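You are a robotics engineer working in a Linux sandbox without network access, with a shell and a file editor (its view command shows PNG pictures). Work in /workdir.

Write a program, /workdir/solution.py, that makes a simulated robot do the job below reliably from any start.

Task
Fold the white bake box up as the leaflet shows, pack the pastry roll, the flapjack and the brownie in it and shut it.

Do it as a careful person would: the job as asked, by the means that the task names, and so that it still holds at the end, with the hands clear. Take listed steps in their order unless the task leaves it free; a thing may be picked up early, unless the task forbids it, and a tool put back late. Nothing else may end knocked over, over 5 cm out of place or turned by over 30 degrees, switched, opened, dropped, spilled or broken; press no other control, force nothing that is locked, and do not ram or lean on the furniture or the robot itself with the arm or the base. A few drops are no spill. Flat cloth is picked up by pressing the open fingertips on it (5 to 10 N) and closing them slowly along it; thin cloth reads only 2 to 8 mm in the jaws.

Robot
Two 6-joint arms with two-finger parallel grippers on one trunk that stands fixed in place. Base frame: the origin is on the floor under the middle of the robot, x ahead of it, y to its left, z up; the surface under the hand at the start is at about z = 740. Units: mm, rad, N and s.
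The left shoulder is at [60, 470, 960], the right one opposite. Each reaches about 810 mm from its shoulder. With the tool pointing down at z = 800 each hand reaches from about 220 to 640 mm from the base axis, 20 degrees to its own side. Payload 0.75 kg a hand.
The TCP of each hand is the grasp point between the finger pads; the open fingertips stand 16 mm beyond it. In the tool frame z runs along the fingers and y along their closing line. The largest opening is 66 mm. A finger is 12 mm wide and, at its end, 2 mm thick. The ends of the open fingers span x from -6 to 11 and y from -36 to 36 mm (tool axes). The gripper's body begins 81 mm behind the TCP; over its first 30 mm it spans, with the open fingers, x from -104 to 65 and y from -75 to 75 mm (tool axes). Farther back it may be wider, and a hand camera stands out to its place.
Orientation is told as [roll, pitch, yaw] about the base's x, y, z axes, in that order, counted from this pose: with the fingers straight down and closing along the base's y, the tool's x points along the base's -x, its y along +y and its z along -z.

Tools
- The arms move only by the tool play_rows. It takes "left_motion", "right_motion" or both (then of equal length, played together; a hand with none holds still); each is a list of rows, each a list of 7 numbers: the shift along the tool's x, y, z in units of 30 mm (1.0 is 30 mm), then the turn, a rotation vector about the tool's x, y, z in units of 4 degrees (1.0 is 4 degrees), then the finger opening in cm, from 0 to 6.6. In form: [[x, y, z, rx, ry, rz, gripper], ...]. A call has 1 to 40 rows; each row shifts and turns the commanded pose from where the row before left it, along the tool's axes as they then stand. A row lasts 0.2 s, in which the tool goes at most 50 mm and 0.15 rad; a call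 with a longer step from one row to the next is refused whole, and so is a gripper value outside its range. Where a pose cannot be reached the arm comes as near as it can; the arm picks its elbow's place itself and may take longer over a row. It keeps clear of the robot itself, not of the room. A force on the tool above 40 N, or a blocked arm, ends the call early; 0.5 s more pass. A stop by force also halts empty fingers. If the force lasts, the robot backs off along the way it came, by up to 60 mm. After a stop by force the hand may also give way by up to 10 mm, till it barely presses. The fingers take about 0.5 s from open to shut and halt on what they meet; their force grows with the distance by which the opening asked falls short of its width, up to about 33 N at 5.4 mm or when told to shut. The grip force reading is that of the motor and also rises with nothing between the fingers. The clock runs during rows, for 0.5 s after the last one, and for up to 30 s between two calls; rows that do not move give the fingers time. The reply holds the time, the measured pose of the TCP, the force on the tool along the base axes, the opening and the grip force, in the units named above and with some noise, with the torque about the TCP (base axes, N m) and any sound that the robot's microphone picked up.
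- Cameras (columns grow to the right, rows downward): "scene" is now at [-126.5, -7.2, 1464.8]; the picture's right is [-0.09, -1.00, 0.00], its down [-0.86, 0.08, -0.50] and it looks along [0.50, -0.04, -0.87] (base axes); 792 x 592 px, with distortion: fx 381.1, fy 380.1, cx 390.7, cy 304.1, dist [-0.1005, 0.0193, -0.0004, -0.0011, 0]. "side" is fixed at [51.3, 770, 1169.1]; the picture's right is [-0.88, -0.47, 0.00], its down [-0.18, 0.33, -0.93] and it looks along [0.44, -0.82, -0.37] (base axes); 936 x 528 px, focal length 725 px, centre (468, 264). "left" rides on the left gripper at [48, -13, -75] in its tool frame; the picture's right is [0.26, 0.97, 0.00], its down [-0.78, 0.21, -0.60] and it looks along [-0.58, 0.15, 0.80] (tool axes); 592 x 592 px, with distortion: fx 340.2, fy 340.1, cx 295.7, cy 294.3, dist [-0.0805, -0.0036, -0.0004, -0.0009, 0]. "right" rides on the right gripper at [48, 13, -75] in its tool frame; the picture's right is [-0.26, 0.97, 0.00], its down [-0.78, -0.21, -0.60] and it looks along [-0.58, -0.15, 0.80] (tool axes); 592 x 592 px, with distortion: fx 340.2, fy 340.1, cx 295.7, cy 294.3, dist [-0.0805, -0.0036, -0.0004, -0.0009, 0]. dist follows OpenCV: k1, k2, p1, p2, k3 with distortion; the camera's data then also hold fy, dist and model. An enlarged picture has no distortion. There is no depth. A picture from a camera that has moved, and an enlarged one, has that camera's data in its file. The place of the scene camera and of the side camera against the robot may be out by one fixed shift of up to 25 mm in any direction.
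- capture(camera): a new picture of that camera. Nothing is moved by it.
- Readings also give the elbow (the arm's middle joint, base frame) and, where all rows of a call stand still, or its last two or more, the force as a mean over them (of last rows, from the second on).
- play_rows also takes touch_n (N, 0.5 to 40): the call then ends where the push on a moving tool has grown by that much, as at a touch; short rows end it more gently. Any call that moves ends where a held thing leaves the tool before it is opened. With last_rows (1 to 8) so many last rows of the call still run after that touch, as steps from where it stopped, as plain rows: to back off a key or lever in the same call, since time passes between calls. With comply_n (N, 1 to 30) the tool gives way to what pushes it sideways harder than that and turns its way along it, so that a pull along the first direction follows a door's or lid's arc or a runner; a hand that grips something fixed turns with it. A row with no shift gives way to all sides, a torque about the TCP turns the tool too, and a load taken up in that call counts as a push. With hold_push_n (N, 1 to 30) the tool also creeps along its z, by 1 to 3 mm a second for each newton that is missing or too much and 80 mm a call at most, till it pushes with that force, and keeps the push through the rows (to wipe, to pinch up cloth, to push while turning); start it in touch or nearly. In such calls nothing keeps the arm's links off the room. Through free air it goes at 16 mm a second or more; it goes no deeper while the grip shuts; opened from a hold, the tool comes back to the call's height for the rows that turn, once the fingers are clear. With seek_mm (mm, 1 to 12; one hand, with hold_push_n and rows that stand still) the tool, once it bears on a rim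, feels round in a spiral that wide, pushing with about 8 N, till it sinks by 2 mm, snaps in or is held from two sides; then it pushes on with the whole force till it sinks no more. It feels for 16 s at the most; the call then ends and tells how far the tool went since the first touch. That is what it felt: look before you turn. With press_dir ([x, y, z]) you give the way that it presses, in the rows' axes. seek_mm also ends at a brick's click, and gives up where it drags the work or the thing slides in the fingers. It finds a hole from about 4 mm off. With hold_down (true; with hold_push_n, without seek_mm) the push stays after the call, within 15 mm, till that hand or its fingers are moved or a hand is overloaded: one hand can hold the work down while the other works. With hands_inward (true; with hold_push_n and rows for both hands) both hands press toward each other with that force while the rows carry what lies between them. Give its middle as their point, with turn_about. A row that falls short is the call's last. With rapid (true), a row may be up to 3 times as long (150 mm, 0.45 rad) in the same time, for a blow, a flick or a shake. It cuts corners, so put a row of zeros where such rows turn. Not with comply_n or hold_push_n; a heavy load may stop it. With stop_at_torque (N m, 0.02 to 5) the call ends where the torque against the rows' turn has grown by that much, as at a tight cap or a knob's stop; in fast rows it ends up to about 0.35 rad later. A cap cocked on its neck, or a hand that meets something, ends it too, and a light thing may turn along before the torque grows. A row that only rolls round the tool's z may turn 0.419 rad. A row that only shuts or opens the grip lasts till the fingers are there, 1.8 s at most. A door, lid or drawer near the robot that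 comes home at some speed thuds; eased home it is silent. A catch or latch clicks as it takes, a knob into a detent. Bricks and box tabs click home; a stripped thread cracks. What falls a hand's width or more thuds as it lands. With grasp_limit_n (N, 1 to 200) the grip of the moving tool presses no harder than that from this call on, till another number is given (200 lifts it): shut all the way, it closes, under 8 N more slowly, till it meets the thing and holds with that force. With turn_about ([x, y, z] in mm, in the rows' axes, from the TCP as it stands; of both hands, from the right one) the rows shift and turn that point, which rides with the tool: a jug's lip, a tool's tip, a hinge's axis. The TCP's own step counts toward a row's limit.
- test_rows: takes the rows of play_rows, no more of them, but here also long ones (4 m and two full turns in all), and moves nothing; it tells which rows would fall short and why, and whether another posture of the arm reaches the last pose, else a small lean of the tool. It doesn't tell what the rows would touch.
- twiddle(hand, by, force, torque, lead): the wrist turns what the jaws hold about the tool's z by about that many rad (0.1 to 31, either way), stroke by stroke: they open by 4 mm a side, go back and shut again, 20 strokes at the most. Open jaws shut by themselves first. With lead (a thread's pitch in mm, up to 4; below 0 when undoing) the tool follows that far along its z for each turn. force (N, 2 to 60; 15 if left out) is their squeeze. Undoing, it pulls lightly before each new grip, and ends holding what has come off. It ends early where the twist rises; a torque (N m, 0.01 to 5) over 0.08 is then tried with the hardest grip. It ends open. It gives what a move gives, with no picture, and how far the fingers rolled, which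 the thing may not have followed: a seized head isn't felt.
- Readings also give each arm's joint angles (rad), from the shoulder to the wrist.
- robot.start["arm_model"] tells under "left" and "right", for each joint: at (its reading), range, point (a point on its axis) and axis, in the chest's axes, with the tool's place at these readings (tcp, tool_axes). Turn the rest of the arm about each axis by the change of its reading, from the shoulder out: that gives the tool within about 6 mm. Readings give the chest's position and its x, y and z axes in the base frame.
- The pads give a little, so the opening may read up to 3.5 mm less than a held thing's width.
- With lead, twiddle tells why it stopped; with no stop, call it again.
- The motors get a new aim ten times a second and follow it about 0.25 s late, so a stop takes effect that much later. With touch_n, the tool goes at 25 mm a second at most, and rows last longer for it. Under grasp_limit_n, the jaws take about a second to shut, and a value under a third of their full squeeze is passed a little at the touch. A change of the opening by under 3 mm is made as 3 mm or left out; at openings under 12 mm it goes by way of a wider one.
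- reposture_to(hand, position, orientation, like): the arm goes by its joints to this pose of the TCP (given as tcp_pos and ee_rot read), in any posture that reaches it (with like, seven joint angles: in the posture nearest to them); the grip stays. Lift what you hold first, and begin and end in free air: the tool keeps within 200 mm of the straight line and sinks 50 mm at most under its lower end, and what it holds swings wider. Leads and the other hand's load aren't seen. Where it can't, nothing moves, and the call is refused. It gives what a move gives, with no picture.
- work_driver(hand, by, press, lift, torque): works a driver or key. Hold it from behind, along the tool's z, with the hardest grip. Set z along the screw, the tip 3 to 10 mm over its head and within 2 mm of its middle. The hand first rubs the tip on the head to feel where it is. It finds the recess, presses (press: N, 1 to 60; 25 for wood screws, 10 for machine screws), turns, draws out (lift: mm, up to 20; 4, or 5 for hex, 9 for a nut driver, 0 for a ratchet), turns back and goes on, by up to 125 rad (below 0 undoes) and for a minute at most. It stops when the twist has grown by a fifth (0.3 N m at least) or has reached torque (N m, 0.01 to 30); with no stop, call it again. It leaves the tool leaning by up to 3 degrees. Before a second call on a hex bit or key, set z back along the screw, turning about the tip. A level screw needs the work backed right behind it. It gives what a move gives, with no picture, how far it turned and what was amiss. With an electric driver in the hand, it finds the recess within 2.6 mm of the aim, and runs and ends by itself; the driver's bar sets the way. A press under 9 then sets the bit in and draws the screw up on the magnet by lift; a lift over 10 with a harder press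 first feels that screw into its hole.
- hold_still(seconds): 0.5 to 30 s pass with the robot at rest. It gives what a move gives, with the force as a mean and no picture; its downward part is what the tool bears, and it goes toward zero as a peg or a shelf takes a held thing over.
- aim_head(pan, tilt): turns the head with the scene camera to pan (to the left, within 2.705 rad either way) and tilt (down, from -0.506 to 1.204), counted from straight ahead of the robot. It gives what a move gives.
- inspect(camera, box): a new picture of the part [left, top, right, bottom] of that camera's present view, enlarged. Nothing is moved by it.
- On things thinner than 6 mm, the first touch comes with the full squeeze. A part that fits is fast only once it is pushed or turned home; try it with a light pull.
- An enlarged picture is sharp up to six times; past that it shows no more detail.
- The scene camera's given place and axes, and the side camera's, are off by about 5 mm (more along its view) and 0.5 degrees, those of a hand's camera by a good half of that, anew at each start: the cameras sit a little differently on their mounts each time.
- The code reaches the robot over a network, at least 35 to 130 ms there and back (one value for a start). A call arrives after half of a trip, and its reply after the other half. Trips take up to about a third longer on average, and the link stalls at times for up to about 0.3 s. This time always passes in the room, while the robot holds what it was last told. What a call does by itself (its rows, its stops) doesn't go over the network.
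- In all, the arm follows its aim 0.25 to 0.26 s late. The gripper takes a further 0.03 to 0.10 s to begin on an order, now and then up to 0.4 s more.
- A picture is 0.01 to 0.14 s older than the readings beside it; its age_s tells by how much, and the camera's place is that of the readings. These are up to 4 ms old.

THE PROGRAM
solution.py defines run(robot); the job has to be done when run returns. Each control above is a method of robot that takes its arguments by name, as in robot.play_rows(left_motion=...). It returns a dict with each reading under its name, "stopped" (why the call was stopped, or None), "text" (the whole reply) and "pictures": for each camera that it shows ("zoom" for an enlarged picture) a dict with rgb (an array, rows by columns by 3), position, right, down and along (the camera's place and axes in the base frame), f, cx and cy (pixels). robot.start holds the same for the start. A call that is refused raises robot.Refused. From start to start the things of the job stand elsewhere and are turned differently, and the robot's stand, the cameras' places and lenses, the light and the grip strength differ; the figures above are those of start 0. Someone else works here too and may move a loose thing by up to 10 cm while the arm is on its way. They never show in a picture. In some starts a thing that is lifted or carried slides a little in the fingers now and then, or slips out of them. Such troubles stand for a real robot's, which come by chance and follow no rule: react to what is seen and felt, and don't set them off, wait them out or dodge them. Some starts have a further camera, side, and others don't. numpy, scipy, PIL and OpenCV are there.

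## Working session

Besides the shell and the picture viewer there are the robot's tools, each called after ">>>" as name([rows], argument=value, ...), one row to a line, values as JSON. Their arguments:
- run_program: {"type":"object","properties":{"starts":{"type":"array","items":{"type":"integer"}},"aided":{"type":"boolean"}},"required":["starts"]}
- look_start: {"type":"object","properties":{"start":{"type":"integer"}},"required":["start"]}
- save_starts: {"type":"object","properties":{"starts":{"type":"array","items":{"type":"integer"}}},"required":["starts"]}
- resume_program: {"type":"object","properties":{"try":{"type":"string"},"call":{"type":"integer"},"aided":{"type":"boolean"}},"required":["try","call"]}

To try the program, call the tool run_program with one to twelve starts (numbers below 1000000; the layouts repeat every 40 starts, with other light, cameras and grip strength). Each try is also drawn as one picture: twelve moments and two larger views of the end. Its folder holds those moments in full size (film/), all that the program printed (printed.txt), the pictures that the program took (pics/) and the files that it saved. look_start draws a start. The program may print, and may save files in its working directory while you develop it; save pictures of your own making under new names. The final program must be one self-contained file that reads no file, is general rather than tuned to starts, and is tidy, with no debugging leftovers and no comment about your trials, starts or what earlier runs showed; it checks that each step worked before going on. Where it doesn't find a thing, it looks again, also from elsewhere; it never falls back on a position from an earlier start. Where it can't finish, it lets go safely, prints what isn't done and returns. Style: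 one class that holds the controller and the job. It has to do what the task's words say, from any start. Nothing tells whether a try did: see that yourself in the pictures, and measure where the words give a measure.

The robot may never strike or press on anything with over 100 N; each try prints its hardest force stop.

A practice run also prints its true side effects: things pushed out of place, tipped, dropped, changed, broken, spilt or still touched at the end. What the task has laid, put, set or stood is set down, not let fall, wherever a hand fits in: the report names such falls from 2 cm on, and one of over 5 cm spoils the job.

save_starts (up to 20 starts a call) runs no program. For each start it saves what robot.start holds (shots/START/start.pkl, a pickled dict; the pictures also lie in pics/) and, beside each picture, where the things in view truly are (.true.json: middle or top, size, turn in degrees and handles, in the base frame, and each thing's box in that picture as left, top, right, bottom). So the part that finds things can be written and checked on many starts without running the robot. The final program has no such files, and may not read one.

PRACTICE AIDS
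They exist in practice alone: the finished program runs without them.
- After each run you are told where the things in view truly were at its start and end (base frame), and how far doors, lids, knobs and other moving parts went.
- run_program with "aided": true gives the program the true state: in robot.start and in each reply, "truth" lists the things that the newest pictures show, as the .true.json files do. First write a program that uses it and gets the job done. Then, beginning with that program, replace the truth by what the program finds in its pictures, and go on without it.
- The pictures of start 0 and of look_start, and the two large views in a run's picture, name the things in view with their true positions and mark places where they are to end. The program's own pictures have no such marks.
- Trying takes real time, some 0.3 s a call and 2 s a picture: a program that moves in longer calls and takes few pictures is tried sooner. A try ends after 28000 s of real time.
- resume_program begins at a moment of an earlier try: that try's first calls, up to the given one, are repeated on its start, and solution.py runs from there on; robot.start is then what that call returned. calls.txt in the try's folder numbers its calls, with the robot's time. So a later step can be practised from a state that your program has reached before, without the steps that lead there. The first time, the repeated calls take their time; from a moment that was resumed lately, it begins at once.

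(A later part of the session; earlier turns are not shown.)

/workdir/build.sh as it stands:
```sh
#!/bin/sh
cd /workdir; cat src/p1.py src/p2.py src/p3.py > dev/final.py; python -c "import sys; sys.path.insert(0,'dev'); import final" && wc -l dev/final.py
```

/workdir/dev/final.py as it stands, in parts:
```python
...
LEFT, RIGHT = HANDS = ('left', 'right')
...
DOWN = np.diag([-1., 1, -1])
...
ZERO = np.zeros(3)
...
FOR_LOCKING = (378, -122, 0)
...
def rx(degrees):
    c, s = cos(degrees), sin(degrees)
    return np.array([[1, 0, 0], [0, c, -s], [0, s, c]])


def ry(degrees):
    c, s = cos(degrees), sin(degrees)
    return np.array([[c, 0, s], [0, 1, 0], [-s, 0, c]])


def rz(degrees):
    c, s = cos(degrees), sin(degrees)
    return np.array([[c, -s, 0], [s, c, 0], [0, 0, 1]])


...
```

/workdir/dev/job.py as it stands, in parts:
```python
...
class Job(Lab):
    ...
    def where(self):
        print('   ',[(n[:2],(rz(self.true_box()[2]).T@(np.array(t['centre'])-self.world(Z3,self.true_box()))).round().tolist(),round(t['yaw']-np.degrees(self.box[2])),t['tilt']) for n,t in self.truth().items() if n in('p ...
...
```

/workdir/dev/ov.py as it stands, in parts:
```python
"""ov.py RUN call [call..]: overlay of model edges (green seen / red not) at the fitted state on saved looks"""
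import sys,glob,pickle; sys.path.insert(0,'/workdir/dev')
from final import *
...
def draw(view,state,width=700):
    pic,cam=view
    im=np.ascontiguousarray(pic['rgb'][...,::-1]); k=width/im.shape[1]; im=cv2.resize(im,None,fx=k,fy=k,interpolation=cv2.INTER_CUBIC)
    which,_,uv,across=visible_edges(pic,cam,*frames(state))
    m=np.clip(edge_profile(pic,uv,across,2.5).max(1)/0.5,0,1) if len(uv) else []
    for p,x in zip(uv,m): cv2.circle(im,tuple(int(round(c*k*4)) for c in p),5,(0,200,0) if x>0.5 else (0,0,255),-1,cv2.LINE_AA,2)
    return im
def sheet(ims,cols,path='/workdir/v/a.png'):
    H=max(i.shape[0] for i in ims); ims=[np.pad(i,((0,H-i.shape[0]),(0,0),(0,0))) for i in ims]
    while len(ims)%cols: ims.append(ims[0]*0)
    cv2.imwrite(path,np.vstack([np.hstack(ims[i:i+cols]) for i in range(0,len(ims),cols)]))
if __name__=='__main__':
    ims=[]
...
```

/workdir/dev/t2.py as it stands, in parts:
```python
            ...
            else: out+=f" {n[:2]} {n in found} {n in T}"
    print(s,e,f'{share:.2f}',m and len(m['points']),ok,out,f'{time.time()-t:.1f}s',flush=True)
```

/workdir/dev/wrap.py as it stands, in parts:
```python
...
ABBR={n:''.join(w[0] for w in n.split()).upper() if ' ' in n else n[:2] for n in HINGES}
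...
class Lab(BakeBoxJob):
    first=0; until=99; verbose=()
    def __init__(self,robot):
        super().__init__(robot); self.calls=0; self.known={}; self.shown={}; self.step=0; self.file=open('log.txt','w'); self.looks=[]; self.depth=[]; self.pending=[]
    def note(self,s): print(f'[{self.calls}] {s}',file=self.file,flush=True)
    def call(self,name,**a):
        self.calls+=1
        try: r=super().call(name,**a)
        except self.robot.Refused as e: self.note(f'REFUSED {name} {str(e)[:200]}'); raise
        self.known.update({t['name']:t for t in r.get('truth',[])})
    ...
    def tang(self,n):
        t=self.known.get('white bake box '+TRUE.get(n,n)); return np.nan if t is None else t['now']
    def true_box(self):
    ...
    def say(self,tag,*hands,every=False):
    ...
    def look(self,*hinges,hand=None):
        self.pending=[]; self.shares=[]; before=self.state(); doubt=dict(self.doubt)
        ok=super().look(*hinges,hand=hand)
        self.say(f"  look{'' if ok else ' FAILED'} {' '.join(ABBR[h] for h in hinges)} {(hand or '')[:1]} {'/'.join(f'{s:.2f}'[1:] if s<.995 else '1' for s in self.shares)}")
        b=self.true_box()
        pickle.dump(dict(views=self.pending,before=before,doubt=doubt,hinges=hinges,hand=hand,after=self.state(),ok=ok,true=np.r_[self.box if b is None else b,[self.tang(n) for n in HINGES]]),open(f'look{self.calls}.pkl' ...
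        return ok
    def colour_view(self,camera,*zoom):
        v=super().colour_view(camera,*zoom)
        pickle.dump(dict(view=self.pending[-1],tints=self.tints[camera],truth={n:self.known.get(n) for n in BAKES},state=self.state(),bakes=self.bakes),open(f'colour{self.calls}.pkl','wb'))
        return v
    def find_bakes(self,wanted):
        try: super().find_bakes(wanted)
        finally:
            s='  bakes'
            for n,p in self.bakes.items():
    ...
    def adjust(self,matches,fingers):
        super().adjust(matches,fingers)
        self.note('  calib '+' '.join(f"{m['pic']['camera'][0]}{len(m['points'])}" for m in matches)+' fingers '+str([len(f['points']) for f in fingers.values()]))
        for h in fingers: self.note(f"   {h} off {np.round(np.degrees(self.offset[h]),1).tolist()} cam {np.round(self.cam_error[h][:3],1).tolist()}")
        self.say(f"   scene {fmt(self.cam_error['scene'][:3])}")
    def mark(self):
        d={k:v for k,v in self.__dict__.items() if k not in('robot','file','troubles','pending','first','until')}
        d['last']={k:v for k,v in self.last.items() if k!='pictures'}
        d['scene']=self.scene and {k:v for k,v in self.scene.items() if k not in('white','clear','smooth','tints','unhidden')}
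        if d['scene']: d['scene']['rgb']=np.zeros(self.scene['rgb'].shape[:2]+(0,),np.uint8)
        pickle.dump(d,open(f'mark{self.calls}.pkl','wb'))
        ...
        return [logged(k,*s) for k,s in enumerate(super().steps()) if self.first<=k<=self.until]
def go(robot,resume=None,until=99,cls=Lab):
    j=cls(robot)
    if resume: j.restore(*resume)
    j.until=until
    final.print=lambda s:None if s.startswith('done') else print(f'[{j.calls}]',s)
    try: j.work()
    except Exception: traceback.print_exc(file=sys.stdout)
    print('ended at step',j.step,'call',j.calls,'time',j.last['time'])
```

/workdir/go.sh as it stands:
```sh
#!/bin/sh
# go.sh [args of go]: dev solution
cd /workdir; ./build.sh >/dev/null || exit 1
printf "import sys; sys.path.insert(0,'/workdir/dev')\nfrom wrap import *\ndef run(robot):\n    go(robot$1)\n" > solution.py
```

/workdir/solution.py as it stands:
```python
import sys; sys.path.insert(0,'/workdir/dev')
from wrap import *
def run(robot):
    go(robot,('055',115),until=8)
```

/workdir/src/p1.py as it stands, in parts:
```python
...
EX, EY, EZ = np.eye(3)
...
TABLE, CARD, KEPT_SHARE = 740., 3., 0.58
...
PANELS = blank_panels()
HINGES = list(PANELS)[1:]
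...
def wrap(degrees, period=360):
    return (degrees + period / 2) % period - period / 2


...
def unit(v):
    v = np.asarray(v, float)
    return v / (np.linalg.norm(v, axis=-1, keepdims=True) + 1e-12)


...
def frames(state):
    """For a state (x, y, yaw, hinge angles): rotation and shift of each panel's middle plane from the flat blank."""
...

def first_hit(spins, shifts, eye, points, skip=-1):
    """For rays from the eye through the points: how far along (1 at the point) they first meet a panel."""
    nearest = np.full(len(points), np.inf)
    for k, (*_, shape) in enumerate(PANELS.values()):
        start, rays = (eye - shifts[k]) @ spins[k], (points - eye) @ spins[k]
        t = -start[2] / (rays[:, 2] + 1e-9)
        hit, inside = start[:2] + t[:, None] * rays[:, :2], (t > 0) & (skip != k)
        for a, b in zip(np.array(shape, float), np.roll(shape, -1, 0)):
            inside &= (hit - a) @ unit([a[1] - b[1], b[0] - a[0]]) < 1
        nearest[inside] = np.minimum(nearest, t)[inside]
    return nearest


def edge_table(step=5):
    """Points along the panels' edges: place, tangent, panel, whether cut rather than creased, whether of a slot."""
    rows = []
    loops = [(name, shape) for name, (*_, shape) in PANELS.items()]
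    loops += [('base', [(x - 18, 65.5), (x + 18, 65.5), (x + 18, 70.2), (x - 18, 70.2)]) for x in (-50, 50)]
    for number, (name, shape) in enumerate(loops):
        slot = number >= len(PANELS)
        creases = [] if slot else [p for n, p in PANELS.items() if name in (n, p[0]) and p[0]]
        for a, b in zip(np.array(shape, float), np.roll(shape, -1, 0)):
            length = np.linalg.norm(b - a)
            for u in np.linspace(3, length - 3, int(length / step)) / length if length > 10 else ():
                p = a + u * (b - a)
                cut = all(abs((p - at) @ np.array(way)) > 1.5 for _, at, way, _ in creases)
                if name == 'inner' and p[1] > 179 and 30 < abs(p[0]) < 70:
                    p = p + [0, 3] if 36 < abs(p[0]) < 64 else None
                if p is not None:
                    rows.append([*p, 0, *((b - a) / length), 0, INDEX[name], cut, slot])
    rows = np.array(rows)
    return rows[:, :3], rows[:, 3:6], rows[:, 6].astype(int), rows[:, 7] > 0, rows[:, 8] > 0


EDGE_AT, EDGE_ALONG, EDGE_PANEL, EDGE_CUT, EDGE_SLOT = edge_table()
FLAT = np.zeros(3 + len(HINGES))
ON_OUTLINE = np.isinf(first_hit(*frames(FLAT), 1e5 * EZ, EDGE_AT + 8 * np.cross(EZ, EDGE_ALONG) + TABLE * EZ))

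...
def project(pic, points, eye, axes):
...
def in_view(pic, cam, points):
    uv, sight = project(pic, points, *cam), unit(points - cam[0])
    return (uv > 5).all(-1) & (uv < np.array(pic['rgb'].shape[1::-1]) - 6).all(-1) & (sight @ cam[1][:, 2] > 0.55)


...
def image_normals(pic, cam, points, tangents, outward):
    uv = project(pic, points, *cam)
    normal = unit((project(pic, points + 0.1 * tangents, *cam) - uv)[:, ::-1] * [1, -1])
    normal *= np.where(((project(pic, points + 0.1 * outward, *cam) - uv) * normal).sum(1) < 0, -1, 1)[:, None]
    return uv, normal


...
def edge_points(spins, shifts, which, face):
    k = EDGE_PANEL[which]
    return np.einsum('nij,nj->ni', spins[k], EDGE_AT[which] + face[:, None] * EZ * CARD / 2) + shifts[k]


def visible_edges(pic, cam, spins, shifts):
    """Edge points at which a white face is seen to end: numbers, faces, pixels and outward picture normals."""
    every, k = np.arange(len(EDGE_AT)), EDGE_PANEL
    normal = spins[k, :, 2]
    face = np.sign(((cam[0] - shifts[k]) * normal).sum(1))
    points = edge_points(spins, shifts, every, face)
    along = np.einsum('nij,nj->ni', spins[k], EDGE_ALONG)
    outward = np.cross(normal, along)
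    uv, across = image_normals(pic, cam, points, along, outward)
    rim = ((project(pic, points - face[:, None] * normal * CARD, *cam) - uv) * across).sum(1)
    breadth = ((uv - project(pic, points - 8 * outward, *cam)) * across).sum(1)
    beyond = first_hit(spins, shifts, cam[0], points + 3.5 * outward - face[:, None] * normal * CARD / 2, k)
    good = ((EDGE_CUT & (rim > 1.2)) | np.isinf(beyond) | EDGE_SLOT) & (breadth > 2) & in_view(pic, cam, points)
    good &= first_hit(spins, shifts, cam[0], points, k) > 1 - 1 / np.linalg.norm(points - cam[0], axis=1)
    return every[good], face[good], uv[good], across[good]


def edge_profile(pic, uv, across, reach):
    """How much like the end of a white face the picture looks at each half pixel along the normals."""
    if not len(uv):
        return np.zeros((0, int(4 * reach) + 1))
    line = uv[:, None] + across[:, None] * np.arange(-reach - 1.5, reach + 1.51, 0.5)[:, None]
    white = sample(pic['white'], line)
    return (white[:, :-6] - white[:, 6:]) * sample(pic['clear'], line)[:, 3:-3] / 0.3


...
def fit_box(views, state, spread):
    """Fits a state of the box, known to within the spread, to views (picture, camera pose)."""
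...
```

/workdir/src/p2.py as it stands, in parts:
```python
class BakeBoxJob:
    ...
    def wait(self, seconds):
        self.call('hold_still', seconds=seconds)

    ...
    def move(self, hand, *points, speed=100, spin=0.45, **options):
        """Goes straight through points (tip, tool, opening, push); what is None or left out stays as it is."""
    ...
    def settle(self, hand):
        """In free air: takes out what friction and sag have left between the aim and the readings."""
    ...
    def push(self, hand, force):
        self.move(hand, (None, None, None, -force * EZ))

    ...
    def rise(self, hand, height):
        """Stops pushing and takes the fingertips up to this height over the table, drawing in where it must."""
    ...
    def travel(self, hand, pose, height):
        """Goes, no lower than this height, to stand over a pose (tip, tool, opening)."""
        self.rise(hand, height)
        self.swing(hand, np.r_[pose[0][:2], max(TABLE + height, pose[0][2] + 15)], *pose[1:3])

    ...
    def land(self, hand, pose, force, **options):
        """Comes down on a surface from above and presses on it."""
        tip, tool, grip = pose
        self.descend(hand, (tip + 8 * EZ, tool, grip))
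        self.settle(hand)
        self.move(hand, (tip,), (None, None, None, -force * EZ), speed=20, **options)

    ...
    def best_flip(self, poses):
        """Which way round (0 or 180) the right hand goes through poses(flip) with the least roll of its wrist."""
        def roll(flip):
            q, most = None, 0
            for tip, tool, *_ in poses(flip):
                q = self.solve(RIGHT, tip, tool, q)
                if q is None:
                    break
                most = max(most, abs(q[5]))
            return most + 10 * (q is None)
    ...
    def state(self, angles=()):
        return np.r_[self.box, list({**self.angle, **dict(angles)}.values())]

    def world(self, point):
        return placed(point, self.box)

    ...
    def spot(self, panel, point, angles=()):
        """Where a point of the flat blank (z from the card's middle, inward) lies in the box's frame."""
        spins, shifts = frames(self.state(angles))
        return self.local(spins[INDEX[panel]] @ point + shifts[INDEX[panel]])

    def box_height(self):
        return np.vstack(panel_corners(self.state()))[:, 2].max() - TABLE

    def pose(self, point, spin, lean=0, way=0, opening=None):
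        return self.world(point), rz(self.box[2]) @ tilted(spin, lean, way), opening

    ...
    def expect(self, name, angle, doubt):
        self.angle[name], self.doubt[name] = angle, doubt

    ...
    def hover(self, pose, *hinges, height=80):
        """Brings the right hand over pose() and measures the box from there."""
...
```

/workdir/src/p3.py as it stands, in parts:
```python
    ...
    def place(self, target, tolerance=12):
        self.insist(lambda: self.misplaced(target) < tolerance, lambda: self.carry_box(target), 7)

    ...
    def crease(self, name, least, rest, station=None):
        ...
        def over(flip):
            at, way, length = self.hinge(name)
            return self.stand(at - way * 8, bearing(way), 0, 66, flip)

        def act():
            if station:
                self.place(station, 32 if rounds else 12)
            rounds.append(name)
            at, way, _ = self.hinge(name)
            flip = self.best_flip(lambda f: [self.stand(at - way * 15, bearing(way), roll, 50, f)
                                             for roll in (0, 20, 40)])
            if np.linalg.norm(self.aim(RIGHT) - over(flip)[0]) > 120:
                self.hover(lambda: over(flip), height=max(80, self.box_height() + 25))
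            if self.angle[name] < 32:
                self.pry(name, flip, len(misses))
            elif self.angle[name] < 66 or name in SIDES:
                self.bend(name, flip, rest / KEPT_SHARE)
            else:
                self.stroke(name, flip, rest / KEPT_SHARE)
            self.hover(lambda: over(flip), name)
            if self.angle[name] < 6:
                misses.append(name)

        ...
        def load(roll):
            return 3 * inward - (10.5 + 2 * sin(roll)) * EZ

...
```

View /workdir/v/a.png

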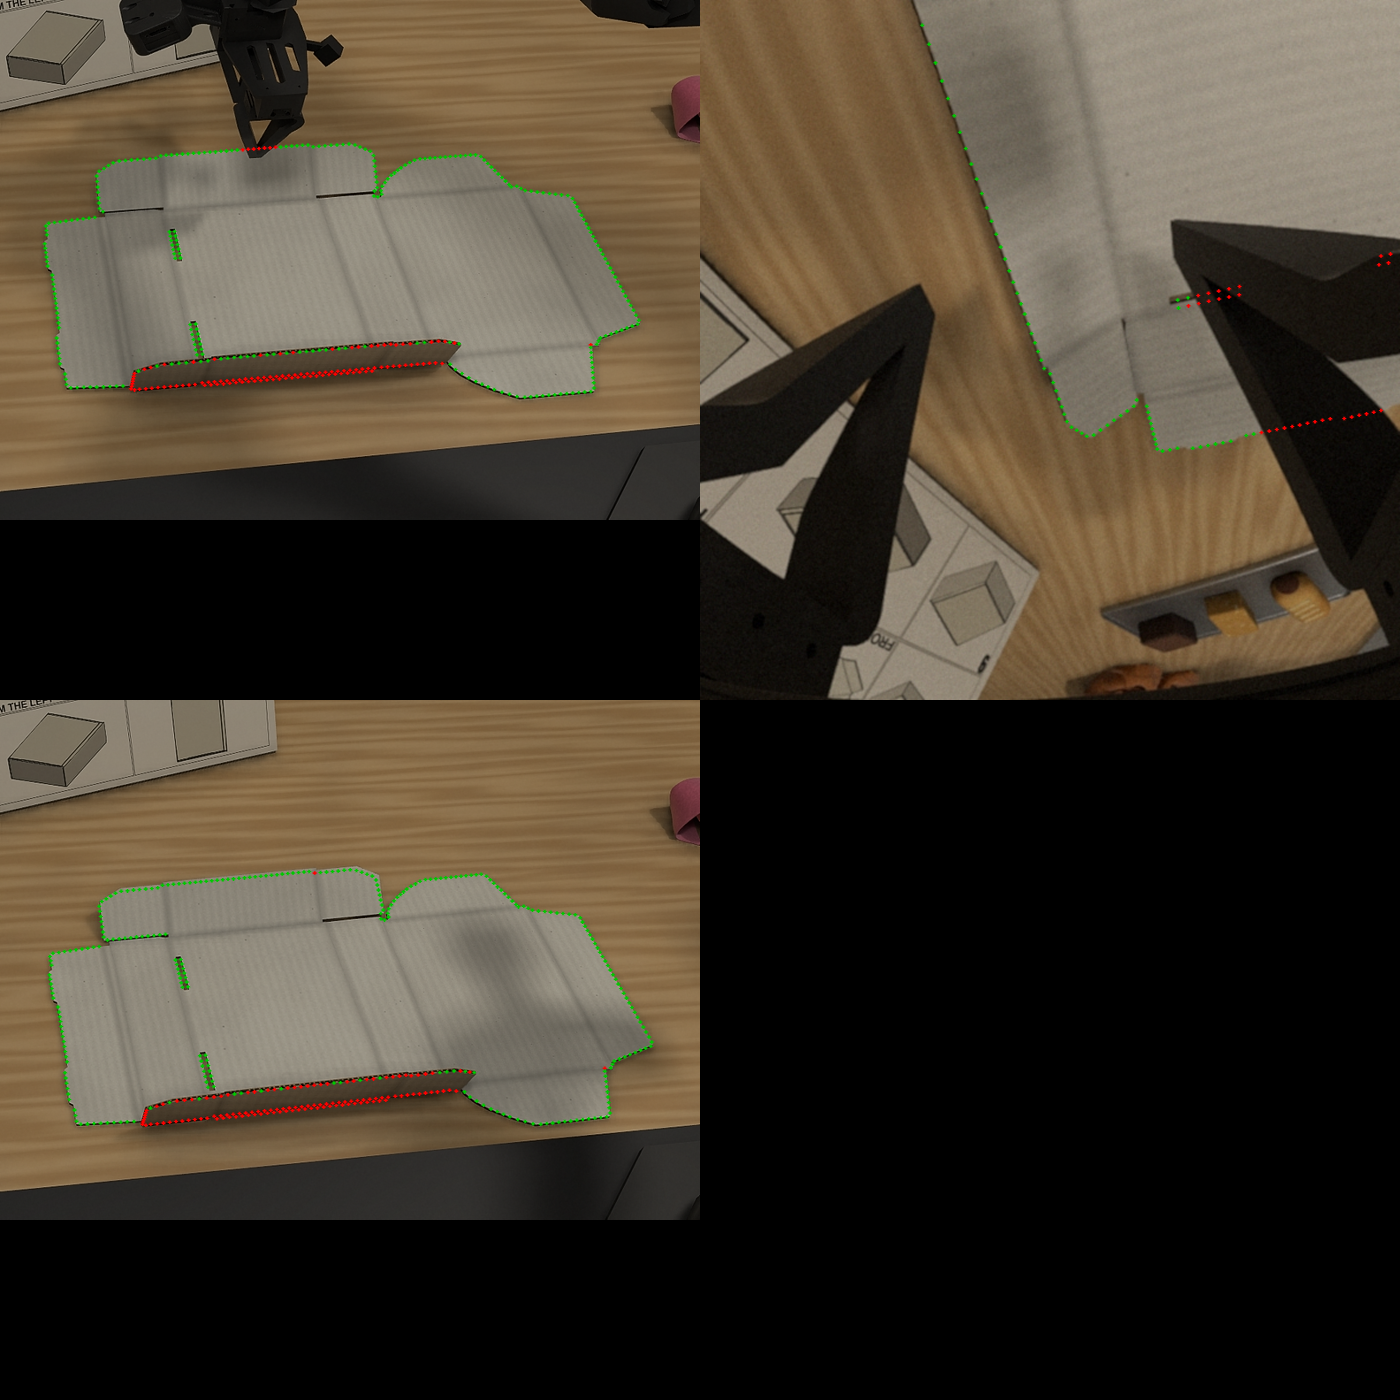

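```bash
cd /workdir && python - <<'E'
s=open('src/p1.py').read()
old=s[s.index("def first_hit("):s.index("def edge_table(")]
new='''def first_hit(spins, shifts, eye, points, skip=-1):
    """For rays from the eye through the points: how far along (1 at the point) they first meet a panel, and which."""
    hits = np.full((len(PANELS), len(points)), np.inf)
    for k, (*_, shape) in enumerate(PANELS.values()):
        start, rays = (eye - shifts[k]) @ spins[k], (points - eye) @ spins[k]
        t = -start[2] / (rays[:, 2] + 1e-9)
        hit, inside = start[:2] + t[:, None] * rays[:, :2], (t > 0) & (skip != k)
        for a, b in zip(np.array(shape, float), np.roll(shape, -1, 0)):
            inside &= (hit - a) @ unit([a[1] - b[1], b[0] - a[0]]) < 1
        hits[k, inside] = t[inside]
    return hits.min(0), np.where(np.isinf(hits.min(0)), -1, hits.argmin(0))


'''
s=s.replace(old,new)
s=s.replace("ON_OUTLINE = np.isinf(first_hit(*frames(FLAT), 1e5 * EZ, EDGE_AT + 8 * np.cross(EZ, EDGE_ALONG) + TABLE * EZ))",
"ON_OUTLINE = first_hit(*frames(FLAT), 1e5 * EZ, EDGE_AT + 8 * np.cross(EZ, EDGE_ALONG) + TABLE * EZ)[1] < 0")
old=s[s.index("def visible_edges("):s.index("def edge_profile(")]
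new='''def visible_edges(pic, cam, spins, shifts):
    """Edge points at which white card is seen to end: numbers, faces, pixels and picture normals out of the white.

    An outer face that is not turned up lies in brown shade; it shows only as an outline against white card.
    """
    every, k = np.arange(len(EDGE_AT)), EDGE_PANEL
    faces = np.sign(((cam[0] - shifts) * spins[:, :, 2]).sum(1))
    lit = np.r_[faces * spins[:, 2, 2] > np.where(faces > 0, -0.3, 0.4), False]
    face, normal = faces[k], spins[k, :, 2]
    points = edge_points(spins, shifts, every, face)
    along = np.einsum('nij,nj->ni', spins[k], EDGE_ALONG)
    outward, back = np.cross(normal, along), -face[:, None] * normal * CARD
    uv, across = image_normals(pic, cam, points, along, outward)
    rim = ((project(pic, points + back, *cam) - uv) * across).sum(1)
    breadth = ((uv - project(pic, points - 8 * outward, *cam)) * across).sum(1)
    behind = first_hit(spins, shifts, cam[0], points + 3.5 * outward + back * np.where(rim > 0, 1, 0.5)[:, None], k)[1]
    outline = (~lit[k] | (breadth < 2)) & EDGE_CUT & lit[behind] & (np.abs(rim) + breadth > 2)
    good = outline | (lit[k] & (breadth > 2) & ((EDGE_CUT & (rim > 1.2)) | (behind < 0) | EDGE_SLOT))
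    good &= first_hit(spins, shifts, cam[0], points, k)[0] > 1 - 1 / np.linalg.norm(points - cam[0], axis=1)
    good &= in_view(pic, cam, points)
    face, across = np.where(outline & (rim > 0), -face, face), np.where(outline[:, None], -across, across)
    return every[good], face[good], project(pic, edge_points(spins, shifts, every, face), *cam)[good], across[good]


'''
s=s.replace(old,new)
open('src/p1.py','w').write(s)
s=open('src/p3.py').read()
s=s.replace("self.hover(lambda: over(flip), height=max(80, self.box_height() + 25))","self.hover(lambda: over(flip), name, height=max(80, self.box_height() + 25))")
open('src/p3.py','w').write(s)
E
cat > dev/t5.py <<'E'
"""t5.py RUN [calls]: replays saved looks through the present code"""
import sys,glob,pickle,time,re; sys.path.insert(0,'/workdir/dev')
from ov import *
from wrap import ABBR,fmt
class Off(BakeBoxJob):
    def __init__(self,d,views):
        self.box=d['before'][:3].copy(); self.angle=dict(zip(HINGES,d['before'][3:])); self.doubt=dict(d['doubt']); self.v=views; self.shares=[]
    def box_view(self): return self.v[0]
    def view(self,h): return self.v[-1]
    def fit(self,*a):
        r=super().fit(*a); self.shares.append(r[2]); return r
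def replay(run,c,hinges=None):
    d,views=load(run,c); j=Off(d,views); t=time.time(); hinges=d['hinges'] if hinges is None else hinges
    ok=j.look(*hinges,hand=d['hand'] if len(views)>1 else None); T=d['true']; e=j.box-T[:3]
    s=f"{run}/{c} {'' if ok else 'FAIL '}{' '.join(ABBR[h] for h in hinges)} {(d['hand'] or '')[:1]} {'/'.join(f'{x:.2f}'[1:] if x<.995 else '1' for x in j.shares)} err {e[0]:.1f},{e[1]:.1f},{wrap(e[2]):.1f}"
    for n,a,b in zip(HINGES,j.state()[3:],T[3:]):
        if abs(a-b)>2.5 or n in hinges: s+=f' {ABBR[n]}{b:.0f}({a:.0f})'
    return j,views,s+f' {time.time()-t:.1f}s'
if __name__=='__main__':
    run=sys.argv[1]; calls=[c for c in sys.argv[2:] if c[0]!='-'] or sorted(int(re.search(r'look(\d+)',f).group(1)) for f in glob.glob(f'/workdir/runs/{run}*/look*.pkl'))
    ims=[]
    for c in calls:
        j,views,s=replay(run,c); print(s)
        if '-d' in sys.argv or '-s' in sys.argv:
            for v in views[:1 if '-s' in sys.argv else 2]: ims.append(draw(fit_box([v],j.state(),np.r_[1,1,.5,np.zeros(len(HINGES))])[1][0],j.state(),640))
    if ims: sheet(ims,2)
E
./build.sh; python dev/t5.py 056 126 130 156 160 290 304 308 320 324
```

```text
1583 dev/final.py
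056/126 RS  .94/.94/.94 err -5.0,0.0,-0.2 RS37(39) 0.4s
056/130  r .91/.92 err -5.5,-0.8,-0.3 0.2s
056/156 RS r .84/.84/.84 err -5.7,-0.5,0.0 RS82(82) 0.8s
056/160  r .83/.83 err -6.0,-0.4,-0.1 0.2s
056/290 LS r .84/.84/.84 err -8.5,2.9,-0.1 LS34(32) 0.8s
056/304   .82/.82 err -8.3,2.3,-0.4 0.1s
056/308  r .82/.82 err -7.7,2.7,-0.3 0.2s
056/320 LS  .30/.84/.84/.45/.84/.85 err -8.4,2.5,-0.3 LS34(19) 0.7s
056/324  r .85/.85 err -9.4,2.0,-0.3 LS34(22) 0.2s
```

```bash
cd /workdir && python - <<'E'
s=open('dev/wrap.py').read()
s=s.replace("""open(f'look{self.calls}.pkl','wb'))
        return ok
""","""open(f'look{self.calls}.pkl','wb'))
        if self.cheat and b is not None:
            wrong=[n for n in HINGES if abs(self.tang(n)-self.angle[n])>self.cheat]
            for n in wrong: self.expect(n,self.tang(n),2.)
            e=self.box-b-getattr(self,'gauge',np.array([-8,2.5,-0.2])); e[2]=wrap(e[2])
            if not ok or np.abs(e*[1,1,2]).max()>self.cheat: self.box=self.box-e; wrong.append('base')
            if wrong: self.note('  CHEAT '+' '.join(ABBR.get(n,n) for n in wrong))
            return True
        return ok
""")
s=s.replace("first=0; until=99; verbose=()","first=0; until=99; cheat=0")
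s=s.replace("""        self.say(f"   scene""","""        if self.true_box() is not None: self.gauge=self.box-self.true_box(); self.gauge[2]=wrap(self.gauge[2])
        self.say(f"   scene""")
s=s.replace("'pending','first','until')","'pending','first','until','cheat')")
s=s.replace("def go(robot,resume=None,until=99,cls=Lab):","def go(robot,resume=None,until=99,cls=Lab,cheat=0):").replace("    j.until=until\n","    j.until=until; j.cheat=cheat\n")
open('dev/wrap.py','w').write(s)
E
./go.sh ",('056',239),until=10,cheat=6"
```

```text
(no output)
```

>>> resume_program(try="056_start7", call=239, aided=true)

```text
start 7: the program ran to its end; ended at 1607 s after 444 calls; force stops 1, the hardest at 40 N; side effects: none; picture: runs/057_start7/film.png
truly, at the start (base frame, mm): white bake box middle [437.0, -79.0, 741.0], turned 153.0 degrees; pastry roll middle [352.0, 209.0, 758.0], turned 114.0 degrees; white bake box inside top [436.0, -80.0, 743.0], turned 153.0 degrees; flapjack middle [422.0, 235.0, 755.0], turned 105.0 degrees; brownie middle [495.0, 262.0, 756.0], turned 118.0 degrees; white bake box right side middle [333.0, -26.0, 741.0], turned to 0.0 degrees (shut 90.0, open 0.0); white bake box right back ear middle [288.0, -114.0, 741.0], turned to 0.0 degrees (shut 90.0, open 0.0); white bake box back wall middle [392.0, -168.0, 741.0], turned to -0.0 degrees (shut 90.0, open 0.0); baking sheet middle [422.0, 235.0, 744.0], turned 110.0 degrees; white bake box right front ear middle [378.0, 63.0, 741.0], turned to -0.0 degrees (shut 90.0, open 0.0); white bake box right lid wing middle [252.0, -206.0, 741.0], turned to 0.0 degrees (shut 90.0, open 0.0); white bake box front wall middle [482.0, 10.0, 741.0], turned to -0.0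 degrees (shut 90.0, open 0.0); white bake box lid middle [349.0, -252.0, 741.0], turned to 0.0 degrees (shut 90.0, open 0.0); white bake box wall top middle [495.0, 36.0, 741.0], turned to -0.0 degrees (shut 90.0, open 0.0); white bake box left side middle [541.0, -132.0, 741.0], turned to 0.0 degrees (shut 90.0, open 0.0); white bake box left back ear middle [496.0, -220.0, 741.0], turned to 0.0 degrees (shut 90.0, open 0.0)
truly, at the end (base frame, mm): white bake box middle [382.0, -119.0, 742.0], turned 179.0 degrees; pastry roll middle [352.0, 209.0, 758.0], turned 114.0 degrees; white bake box inside top [382.0, -120.0, 743.0], turned 179.0 degrees; flapjack middle [422.0, 235.0, 755.0], turned 105.0 degrees; brownie middle [495.0, 262.0, 756.0], turned 118.0 degrees; white bake box lid flap middle [375.0, -403.0, 742.0], turned to 0.1 degrees (shut 90.0, open 0.0); orange t-shirt middle [584.0, 554.0, 775.0], its own corners (two of the hem, then the upper outer ends) [[644.0, 578.0, 741.0], [593.0, 531.0, 741.0], [478.0, 565.0, 741.0], [560.0, 593.0, 741.0]], the middle of its top edge [568.0, 575.0, 817.0], 17% lying open; white bake box right lid wing middle [271.0, -313.0, 742.0], turned to 0.2 degrees (shut 90.0, open 0.0); white bake box lid middle [378.0, -313.0, 741.0], turned to 0.0 degrees (shut 90.0, open 0.0); baking sheet middle [422.0, 235.0, 744.0], turned 110.0 degrees; white bake box left lid wing middle [484.0, -319.0, 742.0], turned to 0.2 degrees (shut 90.0, open 0.0); lens cloth middle [537.0, -776.0, 756.0], its own corners [[509.0, -702.0, 741.0], [517.0, -783.0, 741.0], [601.0, -892.0, 741.0], [479.0, -802.0, 741.0]], 24% lying open; white bake box back wall middle [380.0, -218.0, 742.0], turned to -0.0 degrees (shut 90.0, open 0.0);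 white bake box right back ear middle [314.0, -187.0, 771.0], turned to 90.2 degrees (shut 90.0, open 0.0); white bake box left back ear middle [447.0, -191.0, 771.0], turned to 89.8 degrees (shut 90.0, open 0.0)
truly, parts that move: white bake box right side turns from 90 (shut) to 0 (open) degrees: 0 at the start, 0 to 138.5 on the way, 81.9 at the end; white bake box right back ear turns from 90 (shut) to 0 (open) degrees: 0 at the start, -5.7 to 153.6 on the way, 90.2 at the end; white bake box back wall turns from 90 (shut) to 0 (open) degrees: -0 at the start, -0.9 to 0.9 on the way, -0 at the end; white bake box right front ear turns from 90 (shut) to 0 (open) degrees: -0 at the start, -5.5 to 150.7 on the way, 85.7 at the end; white bake box right lid wing turns from 90 (shut) to 0 (open) degrees: 0 at the start, 0 to 0.2 on the way, 0.2 at the end; white bake box front wall turns from 90 (shut) to 0 (open) degrees: -0 at the start, -2.5 to 91.1 on the way, 14.2 at the end; white bake box lid turns from 90 (shut) to 0 (open) degrees: 0 at the start, -0.1 to 0.5 on the way, 0 at the end; white bake box wall top turns from 90 (shut) to 0 (open) degrees: -0 at the start, -0.5 to 66.5 on the way, 28.8 at the end
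[587] trying again, as stopped in row 2 (left hand): the force on the tool passed its limit at 40 N (the readings are from after the stop); the commanded pose is now the measured one
[679] stopped, as 4 tries did not do it; not done: lock the front wall
ended at step 10 call 683 time 1607.2
```

```bash
cd /workdir && ./lg 057 239 530
```

```text
[239] === 6 fold up the other side t=557
[239] * try (crease)
[243] look LS r .83/.83/.83: box 392,-235,-1 err -8,3,-0.1
[257] look LS r .83/.83/.83: box 386,-234,-1 err -8,2,-0.1
[257] * try (crease)
[274] look LS r .82/.82/.82: box 374,-232,-2 err -8,3,0.1
[274] * try (crease)
[286] look LS r .84/.84/.84: box 375,-231,-1 err -8,2,-0.3
[286] = end: box 375,-231,-1 err -8,2,-0.3 LS83 LFE-1 LBE-1 RS81
[286] === 7 fold in the right ears t=651
[286] * try (fold_ears)
[286] * try (place)
[291] look r .84/.84: box 375,-231,-1 err -9,2,-0.4
[300] look .82/.82: box 386,-238,-0 err -8,2,-0.4
[300] * try (place)
[304] look r .82/.82: box 386,-238,-0 err -8,2,-0.3
[313] look .82/.82: box 391,-238,-0 err -9,3,-0.3
[325] look r .82/.82: box 391,-239,-1 err -10,2,-0.0
[334] look RFE r .84/.84/.84: box 390,-239,-1 err -10,2,-0.5
[334] * try (fold_ears)
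[337] look r .85/.85: box 390,-239,-1 err -7,2,-0.3
[346] look RBE r .87/.87/.87: box 389,-239,-2 err -9,2,0.0
[351] = end: box 389,-239,-2 err -9,2,0.1 LS83 RS82 RFE89 RBE91
[351] === 8 fold in the left ears t=832
[351] * try (fold_ears)
[351] * try (place)
[355] look r .91/.91: box 389,-239,-2 err -8,2,0.1
[364] look .92/.92: box 389,-238,-0 err -9,3,-0.3
[377] look r .91/.91: box 390,-239,-0 err -7,4,-0.3
[386] look LFE r .88/.88/.87: box 393,-238,1 err -9,2,-0.2
[386] * try (fold_ears)
[389] look r .88/.88: box 393,-238,1 err -7,1,-0.2
[398] look LBE r .88/.87/.87: box 392,-239,0 err -9,2,-0.1
[403] = end: box 391,-239,0 err -9,2,-0.1 LS84 LFE88 LBE91 RS82 RFE89 RBE91
[403] === 9 raise the front wall t=976
[403] * try (raise_front)
[403] * try (crease)
[406] look to r .91/.91/.91: box 391,-239,0 err -10,3,-0.1
[422] look to r .91/.91/.91: box 386,-247,0 err -9,3,0.0
[422] * try (crease)
[438] look to r .90/.90/.90: box 384,-255,-0 err -9,3,-0.2
[438] * try (crease)
[453] look to r .90/.90/.90: box 384,-263,-0 err -9,3,-0.1
[453] * try (crease)
[471] look to r .90/.89/.89: box 385,-268,0 err -9,2,-0.1
[471] * try (place)
[475] look r .88/.88: box 385,-268,0 err -8,2,-0.1
[484] look .89/.89: box 391,-239,-0 err -8,2,-0.4
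[488] look r .85/.85: box 391,-239,-0 err -9,2,-0.3
[512] look fr to .88/.88/.80: box 393,-239,-1 err -8,2,0.0 to28(62)
[512] CHEAT to
[512] = end: box 393,-239,-1 err -8,2,0.0 fr50(53) to28 in1 LS83 LFE88 LBE90 RS82 RFE89 RBE90
[512] === 10 lock the front wall t=1198
[512] * try (lock_front)
[512] * try (place)
[516] look r .87/.87: box 393,-239,-1 err -10,-0,-0.0
[525] look .89/.89: box 382,-122,-1 err -7,2,-0.1
[529] look r .89/.88: box 382,-122,-1 err -8,3,0.1
```

```bash
cd /workdir && ./lg 057 530 600 v | cut -c1-200
```

```text
[530] ~descend<land: box 382,-122,-1 err -8,3,0.1 | r 0,-100,11 lag -4,-2,-2 w56 g0
[534] ~land<fold_over: box 382,-121,-1 err -8,3,0.1 | r -0,-100,3 lag 2,0,2 w56 g1
[535] look fr to .87/.87/.87: box 382,-121,-1 err -8,1,-0.0
[537] ~swing<travel<fold_over: box 383,-121,-1 err -8,1,0.0 | l -15,131,138 lag -0,1,-1 w0 g0
[538] ~fold_over<lock_front: box 383,-121,-1 err -8,1,0.1 | l -15,131,78 lag 1,2,1 w0 g0
[542] ~fold_over<lock_front: box 383,-121,-1 err -8,1,0.1 | l -15,119,80 lag 1,3,-1 w0 g0
[543] ~fold_over<lock_front: box 383,-121,-1 err -8,1,0.1 fr74 | l -15,81,90 lag 1,3,-3 w0 g0
[544] ~fold_over<lock_front: box 383,-121,-1 err -8,1,0.1 fr91 to44 in6 LFE97 RFE96 | l -15,44,82 lag 0,5,-5 w0 g0
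[545] ~fold_over<lock_front: box 383,-121,-1 err -8,1,0.1 to61 in14 LFE99 RFE99 | l -14,58,66 lag -2,-0,-3 w48 g1
[546] ~fold_over<lock_front: box 383,-121,-1 err -8,1,0.1 to52 in49 LFE97 RS84 RFE97 | l -15,58,55 lag -1,3,-4 w53 g0
[547] ~fold_over<lock_front: box 383,-121,-1 err -8,1,0.0 in63 LFE94 RFE94 | l -15,60,41 lag -1,-1,-1 w53 g0
[548] ~fold_over<lock_front: box 383,-121,-1 err -8,1,0.0 fr88 to61 in78 LS86 LFE89 RS86 RFE89 | l -15,60,30 lag -2,0,-6 w45 g0
[549] ~fold_over<lock_front: box 383,-121,-1 err -8,1,0.0 in90 | l -15,62,22 lag -2,-0,-5 w32 g2
[550] ~fold_over<lock_front: box 383,-121,-1 err -8,1,0.0 fr90 in97 LFE92 RFE92 | l -15,63,19 lag -1,1,-4 w26 g3
[551] ~fold_over<lock_front: box 383,-121,-1 err -8,1,0.0 TILT1 to66 in113 LS88 LFE90 RS88 RFE90 | l -15,71,17 lag -0,1,-3 w8 g25
[553] ~fold_over<lock_front: box 383,-121,-1 err -8,1,0.0 to63 in116 | l -15,71,17 lag -0,1,-5 w8 g25
[554] ~fold_over<lock_front: box 383,-121,-1 err -8,1,0.0 TILT1 to58 in111 | l -15,71,17 lag -1,1,-5 w24 g1
[555] ~rise<fold_over: box 383,-121,-1 err -8,1,-0.1 fr52 to37 in67 LFE88 | l -15,71,120 lag 1,-1,-4 w24 g0
[558] ~swing<park<survey: box 383,-121,-1 err -9,1,-0.0 LS84 RS82 | l -66,619,210 lag 3,-2,2 w65 g0
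[560] ~rise<park: box 382,-121,-1 err -8,1,-0.0 | r 0,-99,80 lag 0,-1,1 w56 g0
[562] ~swing<park<survey: box 382,-121,-1 err -7,1,-0.1 | r -67,-441,210 lag 2,1,2 w66 g0
[564] look fr to in .73/.71/.91: box 382,-121,-1 err -8,2,-0.3 to37(17) in67(93)
[564] CHEAT to in
[564] * try (lock_front)
[566] ~swing<travel<hover: box 382,-121,-1 err -8,2,-0.2 | r 0,-100,125 lag -0,-1,-2 w56 g0
[568] look r .90/.90: box 382,-121,-1 err -7,3,-0.1
[569] ~descend<land: box 382,-121,-1 err -7,3,-0.1 | r -0,-100,11 lag -5,-2,-2 w56 g0
[572] ~land<fold_over: box 383,-121,-1 err -8,2,-0.1 | r 0,-100,3 lag 2,1,2 w56 g2
[573] look fr to .89/.89/.89: box 383,-121,-1 err -8,2,-0.3
[576] ~swing<travel<fold_over: box 383,-120,-1 err -8,2,-0.3 | l -15,79,135 lag 1,1,-1 w0 g20
[577] ~fold_over<lock_front: box 383,-120,-1 err -8,2,-0.3 | l -15,79,75 lag 3,-2,4 w0 g20
[581] ~fold_over<lock_front: box 383,-120,-1 err -8,2,-0.3 in70 | l -15,74,63 lag 2,1,0 w0 g20
[582] <> left hand out of reach, approached as far as the arm can: row 1 (row 1: the arm can't take that pose from this posture; short by 6.0 mm and 0.035 rad)
[583] ~fold_over<lock_front: box 383,-120,-1 err -8,2,-0.3 to39 in74 | l -13,72,61 lag 0,0,0 w0 g19
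[584] ~fold_over<lock_front: box 383,-120,-1 err -8,2,-0.2 fr80 LS90 LFE111 RS92 RFE123 | l -15,39,38 lag 4,-2,13 w0 g19
[585] ~fold_over<lock_front: box 383,-120,-1 err -8,1,-0.1 fr73 in78 LS87 LFE88 RFE111 | l -14,66,27 lag -4,-23,33 w45 g0
[586] STOP stopped in row 2 (left hand): the force on the tool passed its limit at 40 N (the readings are from after the stop); the commanded pose is now the measured one
[587] ~fold_over<lock_front: box 384,-120,-1 err -9,1,-0.1 fr23 to51 in84 RS84 RFE88 | l -16,77,39 lag 0,0,0 w53 g0
[587] TROUBLE stopped in row 2 (left hand): the force on the tool passed its limit at 40 N (the readings are from after the stop); the commanded pose is now the measured one
[589] ~squeeze<withdraw: box 384,-120,-1 err -9,1,-0.1 fr21 to45 RS82 | l -16,77,37 lag -0,0,1 w63 g1
[590] ~rise<park: box 384,-120,-1 err -9,1,-0.1 fr37 to37 in67 | l -16,77,80 lag -1,-2,-2 w63 g0
[593] ~swing<park<withdraw: box 384,-120,-1 err -9,1,-0.1 LS84 | l -68,617,210 lag 1,-4,0 w66 g0
[596] ~squeeze<withdraw: box 381,-120,-1 err -6,1,-0.1 | r 3,-98,5 lag 0,-0,0 w66 g0
[597] ~rise<park: box 381,-120,-1 err -6,1,-0.1 | r 3,-98,80 lag 1,1,0 w66 g0
[599] ~swing<park<withdraw: box 381,-120,-1 err -6,1,0.0 | r -66,-443,210 lag 0,-0,2 w66 g0
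```

```bash
cd /workdir && ls runs | tr '\n' ' '; grep -l squeezed runs/*/printed.txt; for f in $(grep -l squeezed runs/*/printed.txt | tail -2); do echo == $f; grep -A18 anchored $f | cut -c1-170; done
```

```text
003_start0 004_start0 005_start0 006_start16 007_start16 008_start16 009_start16 010_start16 011_start16 012_start16 013_start16 014_start16 015_start16 016_start16 017_start16 018_start16 019_start16 020_start16 021_start16 022_start16 023_start16 024_start16 025_start16 026_start16 027_start16 028_start16 029_start16 030_start16 031_start16 032_start16 033_start16 034_start16 035_start16 036_start16 037_start16 038_start16 039_start16 040_start16 041_start16 042_start16 043_start16 044_start16 045_start16 046_start16 047_start16 048_start16 049_start16 050_start7 051_start7 052_start7 053_start7 054_start7 055_start7 056_start7 057_start7 runs/032_start16/printed.txt
runs/033_start16/printed.txt
runs/035_start16/printed.txt
runs/036_start16/printed.txt
runs/037_start16/printed.txt
== runs/036_start16/printed.txt
[400] anchored: box 377,-118,-0 t0 err -2,-2,-0.1 RS83 | tip [  2. -99.   4.] e [2. 1. 1.] w56 g0
  <402> left joints allow a turn about the tool's z of: [2.967, -3.142]
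[408] [50. 28.  0.]: box 377,-117,-0 t0 err -2,-3,-0.1  | tip [-14. 120.  79.] e [ 1.  1. -2.] w0 g22
[409] [70. 37.  0.]: box 377,-117,-0 t0 err -2,-3,-0.1 fr72(50) | tip [-15.  85.  89.] e [-0.  3. -1.] w0 g23
[410] [92. 47.  0.]: box 377,-117,-0 t2 err -2,-3,-0.2 fr91(50) to45(28) in6(0) ba2 LFE96(91) RFE96 | tip [-13.  47.  82.] e [2. 4. 0.] w0 g23
[411] [92 70  0]: box 377,-117,-0 t0 err -2,-3,-0.2 to56(28) in10(0) ba-0 RFE98(94) | tip [-11.  56.  72.] e [ 2. -2.  8.] w46 g1
[412] [92 90  0]: box 377,-117,-0 t0 err -2,-3,-0.1 fr89(50) to70(28) in14(0) RS85 RFE96 | tip [-13.  57.  63.] e [ 2. -1.  9.] w49 g1
[413] [91 92 20]: box 377,-117,-0 t0 err -2,-3,-0.1 to86(28) LS89(83) LFE94 RS89(84) RFE94 | tip [-13.  57.  52.] e [ 2. -3.  9.] w49 g1
[415] [90 92 40]: box 377,-117,-0 t0 err -2,-3,-0.1 to96(28) in11(0) LFE91 RFE92 | tip [-13.  57.  45.] e [ 2. -4. 12.] w40 g2
[416] [90 92 58]: box 377,-117,-1 t0 err -2,-3,0.4 fr90(50) to98(28) in33(0) LS90(83) RS90(84) | tip [-11.  62.  36.] e [ 4. -2. 10.] w30 g3
[418] [90 92 74]: box 378,-118,-1 t0 err -3,-2,0.5 in44(0) | tip [-11.  64.  36.] e [ 4. -3. 14.] w23 g9
[419] squeezed: box 379,-119,-1 t0 err -4,-1,0.7 in61(0) | tip [-9. 67. 36.] e [ 6. -3. 15.] w16 g29
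[422] open: box 379,-119,-1 t0 err -4,-1,0.7 fr88(50) to90(28) in49(0) RFE90(94) | tip [-9. 65. 39.] e [ 6. -5. 19.] w23 g4
[433] survey: box 378,-119,-1 t0 err -0,-1,0.3 frnan(90) tonan(90) innan(90) LSnan(84) LFEnan(91) LBE90 RSnan(84) RFEnan(94) RBE90
saved f at call 434
== runs/037_start16/printed.txt
[400] anchored: box 377,-118,-1 t0 err -3,-2,0.6 LS84 LFE91 LBE90 RS83 RFE93 RBE90 | tip [  1. -99.   4.] e [1. 1. 1.] w56 g0
  <402> left joints allow a turn about the tool's z of: [2.967, -3.142]
[408] [50. 28.  0.]: box 377,-118,-1 t0 err -3,-2,0.4 fr50 to27 | tip [-14. 119.  80.] e [ 1.  1. -1.] w0 g22
[409] [70. 37.  0.]: box 377,-118,-1 t0 err -3,-2,0.4 fr73(50) | tip [-15.  84.  90.] e [-0.  2. -0.] w0 g22
[410] [90. 47.  0.]: box 377,-118,-1 t1 err -3,-2,0.4 fr91(50) to45(28) in6(0) LFE96(91) RFE96 | tip [-14.  48.  80.] e [ 1.  3. -3.] w0 g23
[411] [91 70  0]: box 377,-118,-1 t0 err -3,-2,0.4 to61(28) in12(0) LFE98(91) RFE98(94) | tip [-13.  58.  67.] e [0. 0. 1.] w48 g1
[412] [91 90  0]: box 377,-118,-1 t0 err -3,-2,0.4 fr88(50) to84(28) in18(0) LS89(83) LFE94 RS89(84) RFE94 | tip [-15.  60.  51.] e [ 0.  2. -4.] w52 g1
[413] [90 96 16]: box 377,-118,-1 t0 err -3,-2,0.4 to97(28) in21(0) LFE91 RS91(84) RFE92 | tip [-15.  62.  39.] e [ 0.  2. -2.] w51 g0
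[414] [90 97 34]: box 377,-118,-1 t0 err -3,-2,0.4 in41(0) RFE90(94) | tip [-16.  64.  27.] e [-1.  3. -3.] w44 g0
[415] [90 97 50]: box 377,-117,-1 t0 err -3,-3,0.4 in52(0) | tip [-16.  63.  18.] e [-1.  1. -4.] w34 g0
[416] [90 97 58]: box 377,-117,-1 t0 err -3,-3,0.4 in59(0) | tip [-16.  64.  15.] e [-1.  1. -3.] w27 g3
  <417> 4.55 times; it has an f, cx and cy of its own
[418] squeezed: box 378,-118,-1 t3 err -3,-2,0.5 to78(28) in92(0) ba3(0) RS88(84) | tip [-15.  68.  23.] e [-0. -3.  6.] w16 g24
[420] waited: box 378,-118,-1 t3 err -4,-2,0.5 fr89(50) to74(28) in96(0) | tip [-15.  68.  24.] e [-0. -3.  7.] w15 g21
[421] pulled: box 378,-118,-1 t6 err -4,-2,0.5 to70(28) in106(0) ba6(0) | tip [-15.  69.  30.] e [ 0. -2.  8.] w11 g30
[422] pushed: box 378,-118,-1 t0 err -4,-2,0.5 to72(28) in108(0) ba-0 | tip [-15.  72.  16.] e [ 0.  1. -1.] w8 g29
[423] open: box 378,-118,-1 t0 err -4,-2,0.5 to76(28) in103(0) | tip [-16.  74.   8.] e [-1.  3. -9.] w24 g0
[434] survey: box 379,-118,-1 t0 err -1,-1,0.6 frnan(89) tonan(90) innan(90) LSnan(87) LFEnan(91) LBE90 RSnan(84) RFEnan(94) RBE90
saved f at call 435
```

```bash
cd /workdir && cat > dev/exp.py <<'E'
from wrap import *
class X(Lab):
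    stage=0; variant=0
    def P(self, front, top, inner, along, roll=0, width=0, off=2.7, opening=None):
        angles = {'front': front, 'top': top, 'inner': inner}
        tool = rz(self.box[2]) @ ry(-22) @ rx(-roll) @ DOWN
        tip = self.world(self.spot('inner', (-15, 131.9 + along, -off), angles))
        return tip + tool[:, 1] * width / 2, tool, width if opening is None else opening
    def prep(self):
        anchor=lambda flip:self.pose((0, -100, CARD), 90 + flip, 25, -90, 56)
        self.place(FOR_LOCKING, 10)
        flip = self.best_flip(lambda f: [anchor(f)])
        self.hover(lambda: anchor(flip), height=125)
        self.land(RIGHT, anchor(flip), 10)
        self.look('front', 'top')
        front, top = self.angle['front'], self.angle['top']
        first = self.P(front, top, 0, 35, 42, 0, 15)
        self.travel(LEFT, first, first[0][2] - TABLE + 60)
        self.move(LEFT, first, grasp_limit_n=200)
        self.settle(LEFT)
    def sweep(self):
        front, top = self.angle['front'], self.angle['top']
        path = ((0, front, top, 0, 35, 42), (0, max(front, 70), top + 9, 0, 35, 32), (1, 90, top + 19, 0, 35, 20),
                (3, 91, max(70, top + 19), 0, 35, 8, 48), (4, 91, 90, 0, 35, 0, 53), (4, 90, 96, 16, 35, 0, 52),
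                (4, 90, 97, 34, 36, 0, 44), (4, 90, 97, 50, 37, 0, 34), (2, 90, 97, 58, 38, 0, 28))
        for force, *step in path:
            self.move(LEFT, (*self.P(*step), -force * EZ), speed=40)
    def finish(self):
        tip,tool,_=self.P(90,90,90,27,0,10,1.5,0)
        self.move(LEFT,(tip,tool,0,ZERO),(),(),speed=30,grasp_limit_n=8); self.wait(1); self.say('held',LEFT)
        for f in (8,14,20,26):
            self.push(LEFT,f)
            if self.clicked: break
        self.move(LEFT, (None, None, 24, ZERO), ())
        self.rise(LEFT, 120)
        self.view('scene',self.world((0,40,30)),150)
    def steps(self):
        def g():
            for k,f in enumerate((self.prep,self.sweep,self.finish)):
                if k>=self.stage: self.stage=k; self.mark(); self.note(f'stage {k}'); f()
        return [('x',g)]
E
cat > gx.sh <<'E'
#!/bin/sh
cd /workdir; ./build.sh >/dev/null || exit 1
printf "import sys; sys.path.insert(0,'/workdir/dev')\nfrom exp import *\ndef run(robot):\n    go(robot$1,cls=X)\n" > solution.py
E
chmod +x gx.sh; ./gx.sh ",('057',512),cheat=6"
```

```text
(no output)
```

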